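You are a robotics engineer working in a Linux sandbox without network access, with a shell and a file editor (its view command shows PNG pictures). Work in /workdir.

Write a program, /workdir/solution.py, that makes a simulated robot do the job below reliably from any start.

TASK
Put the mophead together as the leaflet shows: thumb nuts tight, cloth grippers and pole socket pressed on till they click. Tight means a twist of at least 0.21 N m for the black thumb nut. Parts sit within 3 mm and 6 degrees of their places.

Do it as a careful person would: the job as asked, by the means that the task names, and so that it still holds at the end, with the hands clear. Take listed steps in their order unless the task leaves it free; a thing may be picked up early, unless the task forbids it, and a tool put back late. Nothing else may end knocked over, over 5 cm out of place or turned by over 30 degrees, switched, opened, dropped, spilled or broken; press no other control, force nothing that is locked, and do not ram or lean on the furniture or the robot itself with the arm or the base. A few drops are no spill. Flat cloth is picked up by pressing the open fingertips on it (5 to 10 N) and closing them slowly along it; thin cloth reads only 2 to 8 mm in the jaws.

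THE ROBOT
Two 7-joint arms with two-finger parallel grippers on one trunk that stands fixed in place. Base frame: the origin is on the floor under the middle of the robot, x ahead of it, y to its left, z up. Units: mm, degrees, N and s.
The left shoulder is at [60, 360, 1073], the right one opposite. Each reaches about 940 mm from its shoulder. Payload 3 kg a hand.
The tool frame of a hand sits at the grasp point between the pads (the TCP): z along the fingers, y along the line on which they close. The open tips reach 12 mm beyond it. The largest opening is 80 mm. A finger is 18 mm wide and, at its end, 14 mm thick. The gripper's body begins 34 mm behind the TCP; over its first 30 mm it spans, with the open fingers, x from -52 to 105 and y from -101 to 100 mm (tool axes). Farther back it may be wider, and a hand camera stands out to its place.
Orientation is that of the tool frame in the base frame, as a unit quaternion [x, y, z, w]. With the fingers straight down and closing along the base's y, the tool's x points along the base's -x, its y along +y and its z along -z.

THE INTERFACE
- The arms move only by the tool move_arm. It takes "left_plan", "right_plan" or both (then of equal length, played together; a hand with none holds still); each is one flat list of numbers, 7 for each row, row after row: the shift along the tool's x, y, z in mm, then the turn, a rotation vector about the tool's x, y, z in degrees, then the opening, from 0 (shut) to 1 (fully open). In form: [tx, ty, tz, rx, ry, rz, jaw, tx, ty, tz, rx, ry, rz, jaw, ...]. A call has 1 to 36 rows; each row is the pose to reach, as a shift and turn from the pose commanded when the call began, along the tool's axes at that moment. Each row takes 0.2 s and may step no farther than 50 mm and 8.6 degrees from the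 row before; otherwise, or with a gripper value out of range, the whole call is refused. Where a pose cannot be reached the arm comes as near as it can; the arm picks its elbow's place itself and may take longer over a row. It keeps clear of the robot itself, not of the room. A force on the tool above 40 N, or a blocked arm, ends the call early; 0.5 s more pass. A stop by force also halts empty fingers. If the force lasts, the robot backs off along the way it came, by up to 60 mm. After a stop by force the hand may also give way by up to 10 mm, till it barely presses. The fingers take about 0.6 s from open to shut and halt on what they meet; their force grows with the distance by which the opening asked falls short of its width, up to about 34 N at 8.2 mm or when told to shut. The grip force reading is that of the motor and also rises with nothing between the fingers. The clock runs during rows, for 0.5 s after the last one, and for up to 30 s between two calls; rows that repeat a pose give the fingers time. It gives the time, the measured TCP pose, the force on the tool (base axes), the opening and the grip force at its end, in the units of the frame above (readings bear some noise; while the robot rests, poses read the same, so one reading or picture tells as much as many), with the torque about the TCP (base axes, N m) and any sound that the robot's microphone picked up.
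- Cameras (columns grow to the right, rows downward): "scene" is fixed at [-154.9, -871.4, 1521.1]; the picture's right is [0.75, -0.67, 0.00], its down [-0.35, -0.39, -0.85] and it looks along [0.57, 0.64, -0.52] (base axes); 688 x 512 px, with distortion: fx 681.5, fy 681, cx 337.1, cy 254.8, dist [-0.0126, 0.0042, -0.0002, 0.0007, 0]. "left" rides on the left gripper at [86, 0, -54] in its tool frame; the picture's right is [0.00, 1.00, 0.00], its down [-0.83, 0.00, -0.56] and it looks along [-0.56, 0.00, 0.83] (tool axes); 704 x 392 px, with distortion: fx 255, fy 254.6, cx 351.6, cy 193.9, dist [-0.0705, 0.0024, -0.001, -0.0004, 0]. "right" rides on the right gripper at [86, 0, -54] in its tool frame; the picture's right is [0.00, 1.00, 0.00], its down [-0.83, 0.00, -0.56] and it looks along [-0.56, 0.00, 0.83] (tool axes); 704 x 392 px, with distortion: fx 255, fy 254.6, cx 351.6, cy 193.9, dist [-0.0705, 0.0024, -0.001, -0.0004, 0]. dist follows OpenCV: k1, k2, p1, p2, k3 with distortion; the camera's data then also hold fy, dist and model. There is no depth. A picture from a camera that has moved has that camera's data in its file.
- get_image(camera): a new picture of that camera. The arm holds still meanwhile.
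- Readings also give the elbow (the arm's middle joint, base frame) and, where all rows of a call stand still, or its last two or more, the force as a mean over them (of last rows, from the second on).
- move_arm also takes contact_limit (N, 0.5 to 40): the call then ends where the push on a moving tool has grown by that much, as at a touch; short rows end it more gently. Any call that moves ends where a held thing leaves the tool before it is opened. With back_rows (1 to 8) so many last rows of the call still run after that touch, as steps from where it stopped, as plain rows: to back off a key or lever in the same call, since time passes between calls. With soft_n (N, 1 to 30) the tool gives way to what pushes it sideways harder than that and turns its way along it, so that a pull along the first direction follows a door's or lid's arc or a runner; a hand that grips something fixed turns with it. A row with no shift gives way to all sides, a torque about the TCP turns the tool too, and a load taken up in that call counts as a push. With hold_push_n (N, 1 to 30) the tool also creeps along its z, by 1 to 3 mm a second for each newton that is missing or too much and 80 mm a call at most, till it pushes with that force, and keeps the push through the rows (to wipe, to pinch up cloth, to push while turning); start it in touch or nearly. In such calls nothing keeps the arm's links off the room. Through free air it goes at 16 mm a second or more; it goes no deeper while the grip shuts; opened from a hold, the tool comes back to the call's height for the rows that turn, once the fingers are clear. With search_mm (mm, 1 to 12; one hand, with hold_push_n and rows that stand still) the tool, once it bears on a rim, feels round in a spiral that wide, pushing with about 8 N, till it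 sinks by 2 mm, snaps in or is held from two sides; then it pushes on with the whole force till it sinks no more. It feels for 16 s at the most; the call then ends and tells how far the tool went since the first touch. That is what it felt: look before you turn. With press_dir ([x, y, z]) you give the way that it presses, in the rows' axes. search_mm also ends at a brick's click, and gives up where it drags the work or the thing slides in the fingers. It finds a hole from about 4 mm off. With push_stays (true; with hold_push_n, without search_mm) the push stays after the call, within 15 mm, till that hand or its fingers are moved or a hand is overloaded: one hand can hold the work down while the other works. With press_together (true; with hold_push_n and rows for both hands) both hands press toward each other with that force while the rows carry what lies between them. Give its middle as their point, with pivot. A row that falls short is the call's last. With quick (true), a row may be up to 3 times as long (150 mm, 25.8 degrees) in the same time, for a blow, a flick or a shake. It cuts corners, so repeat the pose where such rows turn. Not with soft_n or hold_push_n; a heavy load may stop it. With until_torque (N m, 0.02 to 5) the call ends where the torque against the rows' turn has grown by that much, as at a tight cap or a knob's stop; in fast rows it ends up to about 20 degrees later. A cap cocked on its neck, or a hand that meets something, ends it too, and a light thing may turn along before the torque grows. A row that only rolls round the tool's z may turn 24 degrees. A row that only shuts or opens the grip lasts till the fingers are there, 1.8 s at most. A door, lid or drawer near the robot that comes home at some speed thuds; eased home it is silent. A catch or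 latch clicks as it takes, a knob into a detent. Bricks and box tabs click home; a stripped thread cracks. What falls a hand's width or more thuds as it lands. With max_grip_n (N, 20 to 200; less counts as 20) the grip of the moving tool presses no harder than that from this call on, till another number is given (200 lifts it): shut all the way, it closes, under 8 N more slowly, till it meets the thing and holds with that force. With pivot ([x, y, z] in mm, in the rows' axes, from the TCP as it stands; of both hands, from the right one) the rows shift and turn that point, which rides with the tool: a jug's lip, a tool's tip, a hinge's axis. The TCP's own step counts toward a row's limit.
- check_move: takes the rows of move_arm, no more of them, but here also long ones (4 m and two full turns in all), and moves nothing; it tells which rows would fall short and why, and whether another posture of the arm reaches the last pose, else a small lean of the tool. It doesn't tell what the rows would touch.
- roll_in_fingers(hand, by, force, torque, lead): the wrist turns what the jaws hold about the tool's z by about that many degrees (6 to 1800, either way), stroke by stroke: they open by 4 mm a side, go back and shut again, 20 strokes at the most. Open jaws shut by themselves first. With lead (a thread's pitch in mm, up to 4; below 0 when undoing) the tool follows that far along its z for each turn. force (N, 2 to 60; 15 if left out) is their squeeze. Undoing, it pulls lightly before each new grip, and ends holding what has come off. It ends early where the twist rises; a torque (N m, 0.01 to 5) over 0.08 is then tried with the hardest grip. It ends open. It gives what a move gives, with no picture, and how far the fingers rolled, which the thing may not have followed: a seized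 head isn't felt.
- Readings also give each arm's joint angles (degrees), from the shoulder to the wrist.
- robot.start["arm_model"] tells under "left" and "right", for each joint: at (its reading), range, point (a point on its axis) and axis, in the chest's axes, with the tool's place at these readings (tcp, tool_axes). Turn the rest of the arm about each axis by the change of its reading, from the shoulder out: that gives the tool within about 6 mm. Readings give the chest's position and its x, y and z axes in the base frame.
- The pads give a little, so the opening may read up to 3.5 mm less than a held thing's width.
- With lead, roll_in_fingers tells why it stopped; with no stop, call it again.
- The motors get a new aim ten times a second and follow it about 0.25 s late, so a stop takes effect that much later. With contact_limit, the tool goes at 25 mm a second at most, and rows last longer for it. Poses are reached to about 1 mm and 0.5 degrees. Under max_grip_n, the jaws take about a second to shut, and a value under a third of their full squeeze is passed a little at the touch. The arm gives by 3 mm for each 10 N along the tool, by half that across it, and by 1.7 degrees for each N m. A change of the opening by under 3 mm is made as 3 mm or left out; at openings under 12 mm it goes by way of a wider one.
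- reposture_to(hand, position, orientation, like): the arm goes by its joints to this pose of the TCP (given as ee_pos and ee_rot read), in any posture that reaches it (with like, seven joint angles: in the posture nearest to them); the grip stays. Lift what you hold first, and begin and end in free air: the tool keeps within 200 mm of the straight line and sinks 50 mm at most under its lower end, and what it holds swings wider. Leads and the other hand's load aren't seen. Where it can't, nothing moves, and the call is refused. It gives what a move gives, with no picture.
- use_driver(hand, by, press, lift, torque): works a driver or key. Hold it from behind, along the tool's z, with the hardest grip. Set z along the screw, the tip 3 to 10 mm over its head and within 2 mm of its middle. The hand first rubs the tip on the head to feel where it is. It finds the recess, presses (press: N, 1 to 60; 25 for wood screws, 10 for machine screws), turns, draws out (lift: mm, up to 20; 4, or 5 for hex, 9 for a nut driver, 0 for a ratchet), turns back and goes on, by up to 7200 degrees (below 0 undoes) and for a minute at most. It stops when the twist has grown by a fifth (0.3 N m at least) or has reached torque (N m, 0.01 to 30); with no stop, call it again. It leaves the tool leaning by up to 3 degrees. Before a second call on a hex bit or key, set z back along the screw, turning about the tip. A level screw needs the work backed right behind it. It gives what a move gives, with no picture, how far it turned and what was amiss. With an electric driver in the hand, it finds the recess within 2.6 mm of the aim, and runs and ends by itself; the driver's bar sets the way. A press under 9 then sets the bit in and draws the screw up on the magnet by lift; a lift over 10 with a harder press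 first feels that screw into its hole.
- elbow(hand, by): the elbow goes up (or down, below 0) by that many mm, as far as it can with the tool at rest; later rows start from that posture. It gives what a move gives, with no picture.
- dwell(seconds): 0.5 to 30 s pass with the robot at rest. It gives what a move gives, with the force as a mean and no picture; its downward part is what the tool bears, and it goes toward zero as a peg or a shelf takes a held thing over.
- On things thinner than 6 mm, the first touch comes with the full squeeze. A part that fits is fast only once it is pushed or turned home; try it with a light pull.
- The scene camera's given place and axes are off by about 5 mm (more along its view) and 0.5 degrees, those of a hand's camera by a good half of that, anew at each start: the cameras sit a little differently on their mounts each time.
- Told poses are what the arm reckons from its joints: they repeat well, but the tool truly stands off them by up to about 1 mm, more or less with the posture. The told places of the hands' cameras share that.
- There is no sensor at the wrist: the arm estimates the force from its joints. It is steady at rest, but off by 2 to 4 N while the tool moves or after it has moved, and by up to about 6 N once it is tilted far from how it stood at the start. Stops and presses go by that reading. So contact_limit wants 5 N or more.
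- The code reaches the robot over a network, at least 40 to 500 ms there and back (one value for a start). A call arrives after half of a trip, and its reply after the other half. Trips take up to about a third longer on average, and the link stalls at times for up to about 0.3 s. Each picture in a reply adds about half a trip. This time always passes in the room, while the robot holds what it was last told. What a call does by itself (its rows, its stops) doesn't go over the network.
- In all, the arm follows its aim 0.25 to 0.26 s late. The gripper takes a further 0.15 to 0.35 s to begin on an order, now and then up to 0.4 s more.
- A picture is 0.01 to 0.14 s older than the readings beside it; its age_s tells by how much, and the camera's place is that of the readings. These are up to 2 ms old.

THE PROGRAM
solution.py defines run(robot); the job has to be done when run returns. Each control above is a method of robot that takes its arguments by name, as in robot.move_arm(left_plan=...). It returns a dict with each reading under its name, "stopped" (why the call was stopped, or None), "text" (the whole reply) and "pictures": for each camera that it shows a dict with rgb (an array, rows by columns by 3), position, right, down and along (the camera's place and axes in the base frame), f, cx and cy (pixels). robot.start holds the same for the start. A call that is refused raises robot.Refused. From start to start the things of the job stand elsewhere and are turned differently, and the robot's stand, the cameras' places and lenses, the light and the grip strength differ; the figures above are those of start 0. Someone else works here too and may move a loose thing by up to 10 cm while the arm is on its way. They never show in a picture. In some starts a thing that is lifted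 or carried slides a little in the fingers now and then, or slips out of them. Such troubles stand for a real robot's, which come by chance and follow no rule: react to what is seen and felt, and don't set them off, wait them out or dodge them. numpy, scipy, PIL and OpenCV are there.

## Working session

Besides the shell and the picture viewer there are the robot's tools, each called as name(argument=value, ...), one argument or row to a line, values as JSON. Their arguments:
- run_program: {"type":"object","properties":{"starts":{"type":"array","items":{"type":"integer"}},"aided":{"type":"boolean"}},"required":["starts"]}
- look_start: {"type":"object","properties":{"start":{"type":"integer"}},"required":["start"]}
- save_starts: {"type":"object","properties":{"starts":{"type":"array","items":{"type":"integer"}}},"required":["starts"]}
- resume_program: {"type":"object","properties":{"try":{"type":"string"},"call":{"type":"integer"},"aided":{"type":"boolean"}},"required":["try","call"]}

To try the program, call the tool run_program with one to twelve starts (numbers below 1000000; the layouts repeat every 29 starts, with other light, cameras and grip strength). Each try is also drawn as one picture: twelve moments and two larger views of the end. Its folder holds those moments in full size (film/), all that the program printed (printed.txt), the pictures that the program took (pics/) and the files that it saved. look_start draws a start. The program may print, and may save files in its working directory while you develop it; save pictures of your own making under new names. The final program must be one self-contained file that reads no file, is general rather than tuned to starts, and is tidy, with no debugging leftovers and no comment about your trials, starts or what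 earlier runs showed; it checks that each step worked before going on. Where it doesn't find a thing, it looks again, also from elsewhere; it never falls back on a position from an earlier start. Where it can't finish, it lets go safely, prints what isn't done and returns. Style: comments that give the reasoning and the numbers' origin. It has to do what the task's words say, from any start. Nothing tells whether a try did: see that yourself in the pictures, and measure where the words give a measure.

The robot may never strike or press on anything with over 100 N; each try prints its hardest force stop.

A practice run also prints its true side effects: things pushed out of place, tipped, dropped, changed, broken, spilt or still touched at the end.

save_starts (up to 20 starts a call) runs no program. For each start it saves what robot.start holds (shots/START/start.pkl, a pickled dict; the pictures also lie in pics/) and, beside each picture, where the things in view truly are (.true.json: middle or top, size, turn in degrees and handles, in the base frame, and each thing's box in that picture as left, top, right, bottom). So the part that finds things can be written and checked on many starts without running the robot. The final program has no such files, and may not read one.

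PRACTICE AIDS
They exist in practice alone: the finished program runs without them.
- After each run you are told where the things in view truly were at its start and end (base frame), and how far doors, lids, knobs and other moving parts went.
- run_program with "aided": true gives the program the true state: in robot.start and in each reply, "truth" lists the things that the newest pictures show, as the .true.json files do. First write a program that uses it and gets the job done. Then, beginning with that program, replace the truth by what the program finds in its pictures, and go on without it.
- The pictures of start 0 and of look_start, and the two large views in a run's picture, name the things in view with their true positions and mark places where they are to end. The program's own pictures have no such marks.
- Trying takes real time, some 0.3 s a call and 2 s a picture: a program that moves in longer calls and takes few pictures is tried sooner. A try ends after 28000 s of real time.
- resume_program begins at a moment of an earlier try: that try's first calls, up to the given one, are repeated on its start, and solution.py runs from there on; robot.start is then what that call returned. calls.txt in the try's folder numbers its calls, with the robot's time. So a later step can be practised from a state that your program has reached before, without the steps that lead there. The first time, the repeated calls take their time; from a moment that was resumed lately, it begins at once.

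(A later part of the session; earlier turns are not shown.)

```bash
    part = Thing(part.kind, pose(foot + turn @ (part.middle - foot), turn @ part.at[:3, :3]))
    return Thing(part.kind, shifted(part.at, UP * (BENCH - part.bottom)))


def standing_pitch(load, tilt):
    """The pitch at which a hand can set its load on the bench with about that tilt, and by how much it misses it."""
    choices = [(np.inf, 0)]
    for pitch in range(-50, 50, 5):
        tool = tool_at([0, 0, 0, 0, pitch])
        part = load.within(tool)
        if Thing("hand", tool, BODY).bottom > min(part.bottom, -tip_depth(pitch)) + 6:
            choices.append((abs(part.tilt - tilt), pitch))
    return min(choices)[::-1]


class Room:
    """All that a hand has to keep clear of."""

    def __init__(self, things, clutter):
        self.things = things
        self.points = np.concatenate([clutter, *[thing.wire() for thing in things]])

    def clearance(self, stance, opening, load=None):
        """The least distance of the hand and its load from anything, up to 30 mm. Only the tips may near the bench."""
        tool = tool_at(stance)
        moving = [Thing("hand", tool, BODY + fingers(round(opening)))] + ([load.within(tool)] if load else [])
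        corners = np.concatenate([thing.corners() for thing in moving])
        low, high = corners.min(axis=0) - 30, corners.max(axis=0) + 30
        near = self.points[np.all((self.points > low) & (self.points < high), axis=1)]
        corners = corners[corners[:, 2] < 1010]  # nothing stands higher than the leaflet
        return min(Thing("hand", tool, BODY).bottom - BENCH,
                   *[thing.distance(near).min(initial=30) for thing in moving],
                   *[thing.distance(corners).min(initial=30) for thing in self.things])

    def merit(self, arm, stance, opening, load=None):
        """How good a stance is: room for the hand counts most. None if it will not do."""
        strain = arm.strain(stance)
        clearance = self.clearance(stance, opening, load) if strain <= 1 else 0
        return min(clearance, 15) - 6 * strain ** 2 if clearance > 2 else None


class Scene:
    """The frame with what is mounted on it, the loose parts, and everything else."""

    def __init__(self):
        self.frame = self.leaflet = self.outline = None
        self.mounted, self.loose, self.rests = [], [], []
        self.clutter = np.zeros((0, 3))

    def things(self, without=None):
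        return [thing for thing in (self.frame, *self.loose, *self.rests, self.leaflet)
                if thing is not None and thing is not without]

    def room(self, without=None):
        return Room(self.things(without), self.clutter)

    def frame_solids(self, without=None):
        return SHAPES["frame"] + [Solid(place(seat.at, solid.points), solid.colour)
                                  for seat in self.mounted if seat is not without for solid in seat.solids]

    def set_mounted(self, seats):
        self.mounted = seats
        self.frame.solids = self.frame_solids()

    def grasps(self, arms, part):
        """All ways to take a part, the best first.

        The hand leans, or takes a long part off its middle or by its ends, where nothing else leaves it room.
        """
        handling, room = HANDLING[part.kind], self.room(part)
        hold, level = part.middle + handling.hold * part.axis, spin(UP * part.yaw)[:, 0]
        if part.kind == "plate":
            ways = [(hold + offset * level, turn, handling.width, abs(offset) / 8)
                    for offset in (0, 25, -25, 50, -50) for turn in (0, 180)]
        elif part.leans:
            length = np.ptp(part.corners() @ part.axis)
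            ways = [(hold - share * length * level, turn, handling.width, 8 * share)
                    for share in ((0, 0.3, 0.6) if part.kind == "socket" else [0]) for turn in (0, 180)]
            ways += [(part.middle, turn, length, 4) for turn in (90, -90) if abs(part.tilt - 90) < 8]
        else:
            ways = [(hold, turn, handling.width, 0) for turn in range(0, 360, 15)]
        pitches = (0, 15, -15, -30) + (() if part.upright else (-40, -45, -50))
        grasps = []
        for arm, (point, turn, width, flaw), pitch in itertools.product(arms, ways, pitches):
            stance = arm.stance_at(point, part.yaw + turn, pitch)
            stance[:2] -= 5 * tool_at(stance)[:2, 2]
            # The tips end 7 mm under that point, where they stay off the frame at the seat; or well under the
            # middle of something round. They always stay 1.5 mm over what the part lies on.
            stance[2] = max(point[2] - (10 if part.leans else 7.3), part.bottom + 1.5) + tip_depth(pitch)
            merit = room.merit(arm, stance, min(width + 12, 80))
            if merit is not None:
                grasps.append(Grasp(merit - flaw - abs(pitch) / 2.5, arm, part, stance, width, None))
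        return best_first(grasps)

    def seatings(self, arm, seat, grip, room):
        """The stances at which an arm can bring a part that it holds so into a seat, each with its merit."""
        goal = self.frame.at @ seat.at
        turns = (0, 180) if seat.kind in ("post", "plate") else range(0, 360, 15)
        stances = [stance_for(turned(goal, turn), grip, arm.easy_yaw(goal[:3, 3])) for turn in turns]
        rated = [(room.merit(arm, raised(stance, 6), HANDLING[seat.kind].width + 8), stance) for stance in stances]
        return best_first(item for item in rated if item[0] is not None)

    def useful_grasps(self, arms, part, seat):
        """The best few ways to take a part that bring it into a seat, or a quarter turn nearer to standing up."""
        def extended(grasp):
            load = part.within(np.linalg.inv(tool_at(grasp.stance)))
            if part.upright:
                for merit, stance in self.seatings(grasp.arm, seat, load.at, room)[:1]:
                    yield grasp._replace(merit=grasp.merit + merit - gap(grasp.stance, stance) / 40, next=stance)
            else:
                pitch, miss = standing_pitch(load, 90 if part.tilt > 135 else 0)
                if miss <= HANDLING[part.kind].lean:
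                    yield grasp._replace(merit=grasp.merit - miss / 2, next=pitch)

        room = self.room(part)
        return best_first(better for arm in arms for better in itertools.islice(
            itertools.chain.from_iterable(map(extended, self.grasps([arm], part))), 5))

    def free_stances(self, arm, pitch):
        """Stances at which an arm can set its load down on the bare bench, the nearest first."""
        room = self.room()
        spots = level_grid(WORKSPACE, 30, BENCH).reshape(-1, 3)
        for spot in sorted(spots[inset(self.outline, spots) > 70], key=lambda spot: gap(spot, arm.stance)):
            if np.linalg.norm(room.points[:, :2] - spot[:2], axis=1).min() < 50 or self.leaflet.distance(spot) < 80:
                continue
            stances = [np.array([*spot, arm.easy_yaw(spot) + turn, pitch]) for turn in range(-120, 121, 30)]
            for stance in sorted(stances, key=arm.strain):
                stance[2] += max(BENCH - arm.load.within(tool_at(stance)).bottom, tip_depth(pitch))
                if arm.strain(stance) < 0.8 and room.clearance(raised(stance, 6), arm.width + 12, arm.load) > 11:
                    yield stance
EOF
mv src/e_job.py src/f_job.py; sed -i 's/\[a-e\]_/[a-f]_/' dev/t.py
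cat > src/f_job.py <<'EOF'


# ---------------------------------------------------------------------------
# The job
# ---------------------------------------------------------------------------

# The stances from which the cameras see all of the bench, about 330 mm under them.
SURVEY = [("left", (440, 220, 967, 0, -34)), ("right", (440, -180, 967, 0, -34)), ("left", (620, 430, 978, 0, -22)),
          ("left", (640, 380, 980, -150, 0)), ("left", (655, 200, 992, 0, -18)), ("right", (655, -180, 992, 0, -18))]
NUT_RUN = 2160  # degrees: a nut that is set on its stud stands 6 mm over the plate, and the thread's pitch is 1 mm


class Job:
    def __init__(self, robot):
        self.arms = [Arm(robot, name) for name in HANDS]
        self.arm = self.arms[0]  # the one at work; the other is parked
        self.scene = Scene()
        self.calibrated = []
        self.clicked = []  # the seats whose parts were heard to click home

    # ----- getting about -----

    def travel(self, arm, to):
        """Goes from free air to free air by the lowest way that keeps 15 mm off everything."""
        if self.scene.leaflet is None:  # the first looks are taken from over all that stands on the bench
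            return arm.go(to)
        room = self.scene.room()

        def clearance(stance):
            return room.clearance(stance, max(arm.opening, arm.width), arm.load)

        start = arm.stance
        enough = min(15, clearance(start) - 1, clearance(to) - 1)
        count = int(max(gap(start, to), 2 * np.abs(to - start)[3:].max()) / 20) + 2
        for height in np.arange(min(start[2], to[2], 1080), 1100, 20):
            first, second = (raised(stance, max(height - stance[2], 0)) for stance in (start, to))
            if all(clearance(stance) >= enough for stance in np.linspace(first, second, count)):
                break
        for stance in (first, second, to):
            if np.abs(stance - arm.stance).max() > 0.01:
                arm.go(stance)

    def other(self, arm):
        return self.arms[arm is self.arms[0]]

    def work_with(self, arm):
        self.arm = arm
        self.travel(self.other(arm), self.other(arm).park)

    def withdraw(self, arm):
        """Straight up, out of the work."""
        arm.go(raised(arm.stance, max(50, 830 - arm.stance[2])))

    def stances_over(self, point, yaws=range(0, 360, 30), pitch=0):
        """Arms and stances that put the TCP at a point, the best first; staying as the hands are counts too."""
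        room, choices = self.scene.room(), []
        for arm, yaw in itertools.product(self.arms, yaws):
            stance = arm.stance_at(point, yaw, pitch)
            merit = room.merit(arm, stance, 30)
            if merit is not None:
                choices.append((merit - (abs(stance[3] - arm.stance[3]) / 50 if arm is self.arm else 4), arm, stance))
        return [choice[1:] for choice in best_first(choices)]

    # ----- looking -----

    def survey(self):
        """Looks all over the bench and learns anew where everything is."""
        scene, views = self.scene, []
        for name, stance in SURVEY:
            arm = self.arms[HANDS.index(name)]
            self.travel(arm, np.array(stance, float))
            views.append(arm.look())
        self.find_frame(views)
        scene.leaflet, _ = find_leaflet(views, scene.frame, [scene.frame])
        for arm in self.arms:
            if arm not in self.calibrated:
                views += self.calibrate(arm)
        scene.leaflet, _ = find_leaflet(views, scene.frame, [scene.frame])
        self.find_parts(views[:len(SURVEY)])
        scene.clutter, scene.outline = find_clutter(views, scene.things(scene.leaflet), scene.leaflet)

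    def find_frame(self, views):
        scene = self.scene
        solids = scene.frame_solids()
        score, frame = max((hit for view in views for hit in find(view, "frame", [], solids=solids)),
                           key=lambda hit: hit[0], default=(0, None))
        if score < 0.45:
            raise Trouble("the frame is not to be seen")
        # The frame is alike from both ends; keep its ends named as they were.
        frame.at = turned(frame.at, 180 * (abs(wrap(frame.yaw - (scene.frame.yaw if scene.frame else 90))) > 90))
        scene.frame = frame

    def calibrate(self, arm):
        """Four looks at the frame, from two heights and three sides, tell how the camera sits on the hand."""
        frame = self.scene.frame
        self.work_with(arm)
        views = []
        for ahead, height, yaw, pitch in ((0, 885, 0, -20), (10, 865, 45, 0), (10, 865, -45, 0), (20, 845, 0, 0)):
            self.travel(arm, np.array([frame.middle[0] + ahead, frame.middle[1], height, yaw, pitch]))
            views.append(arm.look())
        share, _ = fit(views, frame, [], level_play(frame, 10, 5), search=20, calibrate=True)
        if share < 0.75:
            arm.camera.error = np.eye(4)
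            raise Trouble(f"the {arm.name} camera's looks at the frame do not agree")
        self.calibrated.append(arm)
        return views

    def missing(self, kind):
        """How many parts of a kind are neither mounted, held nor known to lie somewhere."""
        known = self.scene.mounted + self.scene.loose + [arm.load for arm in self.arms if arm.load]
        return sum(seat.kind == kind for seat in SEATS) - sum(thing.kind == kind for thing in known)

    def find_parts(self, views):
        """Finds the loose parts; the large ones first, as they may hide small ones."""
        scene = self.scene
        scene.loose, scene.rests = [], []
        for kind in ("post", "plate", "socket", "cloth gripper", "ring", "nut"):
            others = scene.things()
            for score, part in best_first(hit for view in views if self.missing(kind) for hit in find(view, kind, others)):
                if self.missing(kind) and score > 0.7 and all(thing.distance(part.middle) > 5 for thing in scene.loose):
                    fit(views, part, others, level_play(part, 4, 4))
                    scene.loose.append(part)
                    if kind == "plate" and part.middle[2] > BENCH + 10:
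                        scene.rests = [Thing("rest", shifted(part.at, -16 * UP))]

    def locate(self, arm, part):
        """Looks at a loose part from near by, where it ought to lie within 10 mm."""
        view = arm.look()
        search = 10 * view.lens[0, 0] / np.linalg.norm(part.middle - view.eye)
        share, count = fit([view], part, self.scene.things(part), level_play(part, 10, 10), search=search)
        if share < 0.55 or count < 25:
            raise Trouble(f"the {part.kind} is not where it was seen")
        return view

    def read_socket(self, socket):
        """Looks into one end of the socket and makes its axis point to the ribbed end, where the bore is wide."""
        for back in (0, 30, 60):
            choices = []
            for way in (socket.axis, -socket.axis):
                if way[2] > -0.5:  # the camera looks in at about 45 degrees
                    point = socket.middle + way * (35 + back) + UP * (35 + back)
                    choices += self.stances_over(point, [heading(-way)] if socket.leans else range(0, 360, 30))
            for arm, stance in choices[:1]:
                self.work_with(arm)
                arm.opening = 50
                self.travel(arm, stance)
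                view = self.locate(arm, socket)
                ribs_near = bore_radius(view, socket) > 10.3  # the two ends read 9.2 and 11.3 mm
                if ribs_near != (socket.axis @ (view.eye - socket.middle) > 0):
                    socket.at = socket.at @ pose(rotation=spin((180, 0, 0)))
                return

    def follow_frame(self, arm, view):
        frame = self.scene.frame
        seen = Thing("frame", frame.at, frame.solids)
        others = self.scene.things(frame) + ([arm.load.within(view.tool)] if arm.load else [])
        share, count = fit([view], seen, others, level_play(frame, 5, 2), search=15)
        if share < 0.55 or count < 60:
            raise Trouble("the frame is not where it was seen")
        frame.at = seen.at

    def follow_load(self, arm, view, taken):
        """Finds the held part between the jaws, whose closing shifts it by up to 3 mm from where it was taken."""
        part = arm.load.within(view.tool)
        share, _ = fit([view], part, self.scene.things(), level_play(part, 2, 3), search=10)
        seen = part.within(np.linalg.inv(view.tool))
        if share < 0.4 or np.linalg.norm(seen.middle - taken.middle) > 4.5:
            raise Trouble(f"the {part.kind} has slid in the jaws")
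        arm.load = seen

    def inspect(self, seat, rest=0):
        """Looks, from up to three sides, whether a part sits in its seat or at most so much over it."""
        scene = self.scene
        for arm, stance in self.stances_over(place(scene.frame.at, seat.middle) + UP * (seat.top - seat.middle[2] + 55))[:9:3]:
            self.work_with(arm)
            self.travel(arm, stance)
            view = arm.look()
            self.follow_frame(arm, view)
            part = Thing(seat.kind, shifted(scene.frame.at @ seat.at, UP * rest))
            others = [Thing("frame", scene.frame.at, scene.frame_solids(seat)), *scene.things(scene.frame)]
            share, count = fit([view], part, others, [0.3, 0.3, 3 + rest, 2, 2, 0], search=6 + 1.5 * rest)
            if share > 0.55 and count > 25 and -2 < part.middle[2] - BENCH - seat.middle[2] < rest + 2:
                return True
        return False

    # ----- handling -----

    def reachable(self, grasps):
        """The best of these grasps that the arm itself says it can go through."""
        for grasp in best_first(grasps)[:10]:
            way = [raised(grasp.stance, HOVER), grasp.stance]
            if grasp.part.upright and grasp.next is not None:
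                way += [way[0], raised(grasp.next, HOVER), grasp.next]
            self.work_with(grasp.arm)
            if grasp.arm.reaches(way):
                return grasp
        return None

    def take(self, grasp):
        """Brings the open jaws round a part, looking at it on the way down, and lifts it."""
        arm, part = grasp.arm, grasp.part
        grip = np.linalg.inv(tool_at(grasp.stance)) @ part.at
        arm.opening = min(grasp.width + 12, 80)
        self.travel(arm, raised(grasp.stance, HOVER))
        self.locate(arm, part)
        stance = stance_for(part.at, grip, grasp.stance[3])
        arm.go(raised(stance, 30))
        if arm.move(raised(stance, 1), step=5, contact_limit=8):
            raise Trouble(f"the hand met something on its way down to the {part.kind}")
        arm.settle(stance)
        arm.grip(0)
        if not -4.5 < arm.width - grasp.width < 2.5:  # the pads give by up to 3.5 mm
            raise Trouble(f"the jaws closed to {arm.width} mm where the {part.kind} was")
        self.scene.loose.remove(part)
        arm.load = part.within(np.linalg.inv(arm.tool))
        arm.load.at[1, 3] = grip[1, 3]  # the jaws have centred it
        arm.go(raised(arm.stance, HOVER - 10))

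    def set_down(self, arm, pitch, seat=None):
        """Puts the held part on the nearest free spot; with a seat, on one from which it can get on towards that."""
        scene = self.scene
        self.work_with(arm)
        for stance in itertools.islice(scene.free_stances(arm, pitch), 150):
            part = settled(arm.load.within(tool_at(stance)))
            if seat and not any(scene.room().clearance(grasp.stance, grasp.width + 12) > 7
                                for grasp in scene.useful_grasps(self.arms, part, seat)):
                continue
            if arm.reaches([raised(stance, 50), stance]):
                self.travel(arm, raised(stance, 50))
                arm.go(raised(stance, 20))
                arm.lower(24)
                scene.loose.append(settled(arm.load.within(arm.tool)))
                arm.let_go()
                return self.withdraw(arm)
        raise Trouble(f"there is no free spot for the {arm.load.kind}")

    def fetch(self, seat):
        """Picks up a part for a seat, after standing it up or laying it where there is room, if need be."""
        scene = self.scene
        for _ in range(6):
            parts = [part for part in scene.loose if part.kind == seat.kind]
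            if not parts:
                raise Trouble(f"no loose {seat.kind} is to be seen")
            if seat.kind == "socket":
                self.read_socket(parts[0])
            parts = [part for part in parts if part.upright] or parts
            grasp = (self.reachable(grasp for part in parts for grasp in scene.useful_grasps(self.arms, part, seat))
                     or self.reachable(grasp for part in parts for grasp in scene.grasps(self.arms, part)))
            if grasp is None:
                raise Trouble(f"no hand can get at the {seat.kind}")
            self.take(grasp)
            if grasp.next is not None and grasp.part.upright:
                return grasp.arm
            self.set_down(grasp.arm, grasp.stance[4] if grasp.next is None else grasp.next, seat)
        raise Trouble(f"the {seat.kind} could not be taken as it has to be")

    def put(self, arm, seat):
        """Brings the held part into its seat, by eye and then by feel, and lets go."""
        scene, handling, taken = self.scene, HANDLING[seat.kind], arm.load
        for _, stance in scene.seatings(arm, seat, taken.at, scene.room()):
            if arm.reaches([raised(stance, HOVER), stance]):
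                break
        else:
            raise Trouble(f"the {arm.name} hand cannot bring the {seat.kind} to its place")
        goal = np.linalg.inv(scene.frame.at) @ tool_at(stance) @ taken.at
        self.travel(arm, raised(stance, handling.entry + 30))

        def over_seat(height):
            return raised(stance_for(scene.frame.at @ goal, arm.load.at, arm.stance[3]), height)

        def height():
            return arm.load.within(arm.tool).middle[2] - BENCH - seat.middle[2]

        clicks = arm.clicks
        for _ in range(2):
            for look in range(4):
                view = arm.look()
                self.follow_frame(arm, view)
                self.follow_load(arm, view, taken)
                if not look:
                    arm.go(over_seat(height()))
                    arm.go(over_seat(handling.entry + 4))
                elif np.abs(arm.miss(over_seat(handling.entry + 4))).max() < 0.5:
                    break
                arm.settle(over_seat(handling.entry + 4))
            arm.lower(handling.entry + 6)
            if height() > handling.rest + 2.5:  # it stands on the rim
                arm.bear_down(8, search_mm=3)
            if arm.clicks > clicks or height() < handling.rest + 2.5:
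                arm.let_go()
                scene.set_mounted([*scene.mounted, seat])
                self.withdraw(arm)
                self.clicked += [seat] * (arm.clicks > clicks)
                return
            arm.go(raised(arm.stance, handling.entry + 25 - height()))
        raise Trouble(f"the {seat.kind} does not go into its place")

    def touch_down(self, arm, stance):
        """Shuts the fingers and sets them on something that is part of the frame, at about that stance."""
        frame = self.scene.frame
        on_frame = np.linalg.inv(frame.at) @ tool_at(stance)
        self.work_with(arm)
        arm.opening = 0
        self.travel(arm, raised(stance, 45))
        self.follow_frame(arm, arm.look())
        stance = raised(stance_of(frame.at @ on_frame, stance[3]), 10)
        arm.go(stance)
        arm.settle(stance)
        if not arm.lower(16):
            raise Trouble("the fingers found nothing to press on")

    def press_home(self, seat):
        """Presses a part down with the shut fingers till it clicks. In the jaws it could not right itself."""
        rest = HANDLING[seat.kind].rest
        top = place(self.scene.frame.at, (*seat.middle[:2], seat.top + rest))
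        for arm, stance in self.stances_over(top + UP * tip_depth(0))[:2]:
            clicks = arm.clicks
            self.touch_down(arm, stance)
            arm.push(rest + 12, 31)  # push fits take up to 25 N; the arm gives by 3 mm for each 10 N
            self.withdraw(arm)
            if arm.clicks > clicks:
                return self.clicked.append(seat)
        raise Trouble(f"the {seat.kind} does not click")

    def hold_frame(self, helper, end):
        """Holds the light frame down by one end, leaning away from its middle as far as there is room."""
        frame = self.scene.frame
        point, room = place(frame.at, (124 * end, 0, 14.7)), self.scene.room(frame)
        stances = [helper.stance_at(point + UP * tip_depth(pitch), heading(frame.middle - point), pitch)
                   for pitch in (16, 12, 8, 4, 0)]
        self.touch_down(helper, max(stances, key=lambda stance: min(room.clearance(stance, 0), 8)))
        helper.bear_down(15, rows=6, push_stays=True)

    def tighten(self, seat):
        """One hand turns the nut stroke by stroke, while the other holds the frame by its far end."""
        frame = self.scene.frame
        inward = heading(frame.at[:3, :3] @ -seat.middle)
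        arm = self.arms[HANDS.index("right" if inward > 0 else "left")]
        helper = self.other(arm)
        self.hold_frame(helper, -np.sign(seat.middle[0]))

        def stance(turn, height=0):  # the tips stay 2.5 mm over the plate
            return np.array([*place(frame.at, seat.middle + UP * (9 + height)), inward + turn, 0])

        self.arm, arm.opening = arm, 38.5
        self.travel(arm, stance(0, 50))
        self.follow_frame(arm, arm.look())
        arm.go(stance(0, 22))
        if arm.move(stance(0), step=5, contact_limit=8):
            raise Trouble("the hand met something on its way down to the nut")
        swing = next((swing for swing in (60, 50, 40, 30) if arm.reaches([stance(swing + 3), stance(-swing - 3)])), 20)

        def stroke(**options):
            """Turns the nut clockwise once; gives how far the hand got."""
            arm.go(stance(swing), turn=8)
            arm.settle(stance(swing))
            arm.grip(0)
            if abs(arm.width - 27) > 3:
                raise Trouble(f"the jaws closed to {arm.width} mm on the nut")
            arm.move(arm.stance - (0, 0, 0, 2 * swing, 0), **options)
            swept = inward + swing - arm.stance[3]
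            arm.let_go()
            return swept

        # The twist reading is too noisy to end the run down; on a seated nut the pads slip at 0.4 to 0.6 N m,
        # which does no harm. Then the nut has to stand 0.3 N m, well over the 0.21 asked, twice in a row.
        for _ in range(int(np.ceil(NUT_RUN / (2 * swing))) + 1):
            stroke(turn=8)
        held = 0
        for _ in range(10):
            held = held + 1 if stroke(turn=3, until_torque=0.3) < 25 else 0
            if held == 2:
                break
        arm.go(stance(0))
        self.withdraw(arm)
        self.withdraw(helper)
        if held < 2:
            raise Trouble("the nut does not get tight")

    # ----- the leaflet's steps -----

    def mount(self, seat):
        """Does one step, or what is left of it."""
        scene, rest = self.scene, HANDLING[seat.kind].rest
        for arm in self.arms:
            if arm.load:  # after a trouble, it is better taken anew
                self.set_down(arm, standing_pitch(arm.load, 0)[0] if False else arm.stance[4])
        if seat not in scene.mounted:
            self.put(self.fetch(seat), seat)
        if not self.inspect(seat, rest):
            scene.set_mounted([other for other in scene.mounted if other is not seat])
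            raise Trouble(f"the {seat.kind} does not sit in its place")
        if seat.kind == "nut":
            self.tighten(seat)
        elif rest and seat not in self.clicked:
            self.press_home(seat)
        if rest and not self.inspect(seat):
            raise Trouble(f"the {seat.kind} has not gone all the way down")

    def clear_hands(self):
        """Takes both hands out of the work; where one is in the other's way, a second round frees it."""
        for arm in self.arms:
            if not arm.load and arm.opening == 0 and arm.width > 4:
                arm.let_go()
        for arm in self.arms:
            if arm.stance[2] < 900:
                with contextlib.suppress(Trouble):
                    self.withdraw(arm)
        for arm in self.arms * 2:
            with contextlib.suppress(Trouble):
                self.travel(arm, arm.park)

    def run(self):
        lost = True
        for number, seat in enumerate(SEATS):
            for _ in range(6):
                try:
                    if lost:
                        self.survey()
                    lost = False
                    self.mount(seat)
                    break
                except Trouble as trouble:
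                    print(f"Looking again: {trouble}.")
                    lost = True
                    self.clear_hands()
            else:
                print("Not done: " + ", ".join(left.kind for left in SEATS[number:]))
                return
        self.clear_hands()
        print("The mophead is put together.")


def run(robot):
    Job(robot).run()
EOF
python - <<'EOF'
p='/workdir/src/c_find.py';s=open(p).read()
s=s.replace('''MAIN_COLOUR = {''','''# The tilts at which each kind can come to rest, from its shape.
TILTS = {"cloth gripper": (0, 58, 90, 180), "post": (0, 95.5), "plate": (0,), "nut": (0, 90), "ring": (0, 90),
         "socket": (0, 90, 180)}
MAIN_COLOUR = {''')
s=s.replace('''"socket": [(LYING, 14, range(0, 180, 12))],''','''"socket": [(LYING, 14, range(0, 180, 12)), (UPRIGHT, 35, [0])],''')
s=s.replace('''tall = kind == "post"''','''tall = rest[1] > 20''')
open(p,'w').write(s)
p='/workdir/dev/harness.py';s=open(p).read()
a=s.index('_approach = Job.approach');b=s.index('def run(robot)')
s=s[:a]+'''_take = Job.take
def take(self, g):
    note('PLAN', kind=g.part.kind, tilt=g.part.tilt, hand=g.arm.name, grasp=g.stance, width=g.width, next=g.next, clearance=self.scene.room(g.part).clearance(g.stance, min(g.width + 12, 80)))
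    return _take(self, g)
Job.take = take

_move = Arm.move
def move(self, to, *a, **kw):
    y = self.stance[3]
    r = _move(self, to, *a, **kw)
    if 'until_torque' in kw:
        nut = None
        if AIDED:
            self.look()
            nut = min([t for t in DEV['truth'] if t['name'] == 'black thumb nut'], key=lambda t: gap(t['centre'], self.stance))['yaw']
        note('torque', swept=y - self.stance[3], of=y - to[3], nut=nut)
    return r
Arm.move = move

AIDED = False
'''+s[b:]
s=s.replace('''    job = DEV['job'] = Job(Proxy(robot))
''','''    global AIDED
    AIDED = 'truth' in robot.start
    job = DEV['job'] = Job(Proxy(robot))
''')
s=s.replace("{'lower', 'push', 'press'}","{'lower', 'push', 'bear_down'}").replace("DEV['job'].arms[hand]","DEV['job'].arms[HANDS.index(hand)]").replace("TRUE_LOAD = True\n","")
s=s.replace("('order', 'run', '<module>', 'wrapper', 'look')","('order', 'run', '<module>', 'wrapper', 'look', '<genexpr>', 'move', '_run_code')")
s=s.replace("by = [x.name for x in traceback.extract_stack()[:-1] if x.name not in","by = [k for k, _ in itertools.groupby(x.name for x in traceback.extract_stack()[:-1] if x.name not in").replace("'_run_code')][-4:]","'_run_code'))][-4:]")
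open(p,'w').write(s)
EOF
./build.sh
cat > dev/u3.py <<'EOF'
# offline planning on all layouts with the true places
exec(open('/workdir/dev/r.py').read())
exec(open('/workdir/dev/truth.py').read())
for s in map(int,sys.argv[1:]):
    T=truth(s);job=Job(FakeRobot(s));sc=job.scene
    P=[true_thing(t) for t in T if t['name'] in NAMES]
    fr=[p for p in P if p.kind=='frame']
    sc.frame=fr[0];sc.frame.at=turned(sc.frame.at,180*(sc.frame.yaw<0));sc.loose=[p for p in P if p.kind!='frame']
    lf=([t for t in T if 'mophead leaflet' in t['name']]+[dict(centre=[max(p.corners()[:,0].max() for p in P)+130])])[0]
    sc.leaflet=leaflet_at((lf['centre'][0]-108,sc.frame.middle[1],740),0)
    sc.outline=np.array([[[250,-250]],[[800,-250]],[[800,500]],[[250,500]]],np.float32)
    C=[np.zeros((0,3))]
    for t in T:
        r={'new filter':(18,812),'vacuum motor unit':(45,870),'scrap tray':(60,780)}.get(t['name'])
        if r: C+=[np.array([(t['centre'][0]+a,t['centre'][1]+b,z) for a in range(-r[0],r[0]+1,5) for b in range(-r[0],r[0]+1,5) if a*a+b*b<=r[0]**2 for z in range(750,r[1]+1,10)])]
    sc.clutter=np.concatenate(C);out=[];t0=time.time()
    for seat in SEATS:
      for k in range(4):
        parts=[p for p in sc.loose if p.kind==seat.kind]
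        if not parts: out.append('?');break
        G=best_first(g for p in parts for g in sc.useful_grasps(job.arms,p,seat)) or best_first(g for p in parts for g in sc.grasps(job.arms,p))
        if not G: out.append(seat.kind+'!!!');sc.loose.remove(parts[0]);break
        g=G[0];part=g.part;arm=g.arm;c=sc.room(part).clearance(g.stance,min(g.width+12,80))
        tag='R' if g.next is None else '' if part.upright else f'S{g.next}'
        if seat.kind=='socket' or tag or c<6 or g.stance[4]: out.append(f"{seat.kind[:2]}{tag}{arm.name[0]}"+(f" p{g.stance[4]:.0f}" if g.stance[4] else '')+(f" w{g.width:.0f}" if g.width>45 else '')+(f" c{c:.0f}" if c<8 else ''))
        sc.loose.remove(part)
        if not tag: break
        arm.load=part.within(np.linalg.inv(tool_at(g.stance)));arm.stance=g.stance;arm.reading=dict(arm.reading);arm.reading[arm.name+'_width']=g.width
        for n,st in enumerate(sc.free_stances(arm,g.stance[4] if g.next is None else g.next)):
            q=settled(arm.load.within(tool_at(st)))
            if any(sc.room().clearance(h.stance,h.width+12)>7 for h in sc.useful_grasps(job.arms,q,seat)): sc.loose.append(q);out.append(f'#{n}>{st[[0,1,3]].round()}');break
      sc.set_mounted(sc.mounted+[seat])
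    print(s,'|'.join(out),round(time.time()-t0),flush=True)
EOF
(OMP_NUM_THREADS=1 python dev/u3.py $(seq 0 14) > /tmp/a.txt 2>&1 &) ; OMP_NUM_THREADS=1 python dev/u3.py $(seq 15 28) > /tmp/b.txt 2>&1; sleep 25; cat /tmp/a.txt /tmp/b.txt
```

```text
0 soS45l p-45|#0>[ 470. -160.  -97.]|sor 8
1 soRr p-15 c5|#0>[ 530. -130.   71.]|soS45l p-40|#0>[ 530. -160.   -3.]|sor 9
2 cll p-15 c6|soS45l p-40|#0>[ 350.   20. -125.]|sol 7
3 soRr c4|#0>[470. -10.  25.]|soS45l p-40|#0>[ 440.  -40. -121.]|sol 9
4 soS40r p-40 c5|#0>[ 560. -160.   97.]|sor 8
5 soS45l p-40|#0>[ 410. -160. -101.]|sor 9
6 soS45r p-40 c7|#0>[ 530. -160.   98.]|sor 8
7 soRr|#4>[ 530. -160.  128.]|soS45r p-40|#0>[ 530. -130.  101.]|sor 8
8 soS45r p-40|#0>[ 410. -100.  112.]|sor 8
9 soS45r p-40|#0>[ 350. -160.  110.]|sol 8
10 soS45l p-40|#0>[ 350. -130. -134.]|sor 8
11 soRr w70|#1>[560. 110.  58.]|soS45r p-40|#0>[530. 110.   0.]|sol 8
12 soS45r p-40|#0>[ 500. -160.   99.]|sor 7
13 nul p-15|soS45r p-40 c5|#0>[ 560. -160.   97.]|sor 7
14 nur c4|soS40r p-40 c8|#0>[350. 140. 105.]|sor 8
15 soRl w70|#6>[380.  20.  -2.]|soS45r p-40 c7|#0>[380.  50.  97.]|sor 10
16 soRl w70|#2>[ 530. -130.  -61.]|soS45l p-40|#0>[ 500. -130.   -3.]|sor 9
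17 soS45r p-40|#0>[ 530. -160.   98.]|sor 8
18 soRr w70 c3|#0>[ 440. -130.   46.]|soS45r p-40|#0>[ 410. -100.  112.]|sor 9
19 soS45r p-40|#0>[ 380. -160.  107.]|sor 8
20 soS45l p-40|#0>[ 530. -100.  -89.]|sor 8
21 soS45r p-40|#0>[ 440. -160.  103.]|sor 8
22 soS45l p-40|#0>[ 350. -160. -106.]|sol 8
23 soRl|#1>[ 380.  -10. -154.]|soS45r p-40 c3|#0>[380. -10. 123.]|sol 8
24 soRr w70|#2>[530. -70. 107.]|soS45l p-40|#0>[ 500.  -70. -149.]|sol 8
25 soS45r p-40|#0>[ 380. -130.  111.]|sor 8
26 nur p-15 c4|soRr|#2>[ 530. -130.  101.]|soS40r p-40 c8|#0>[ 530. -160.   98.]|sor 8
27 soS45r p-40|#0>[ 410. -160.  105.]|sor 8
28 soS45r p-40|#0>[ 350. -160.  110.]|sol 7
```

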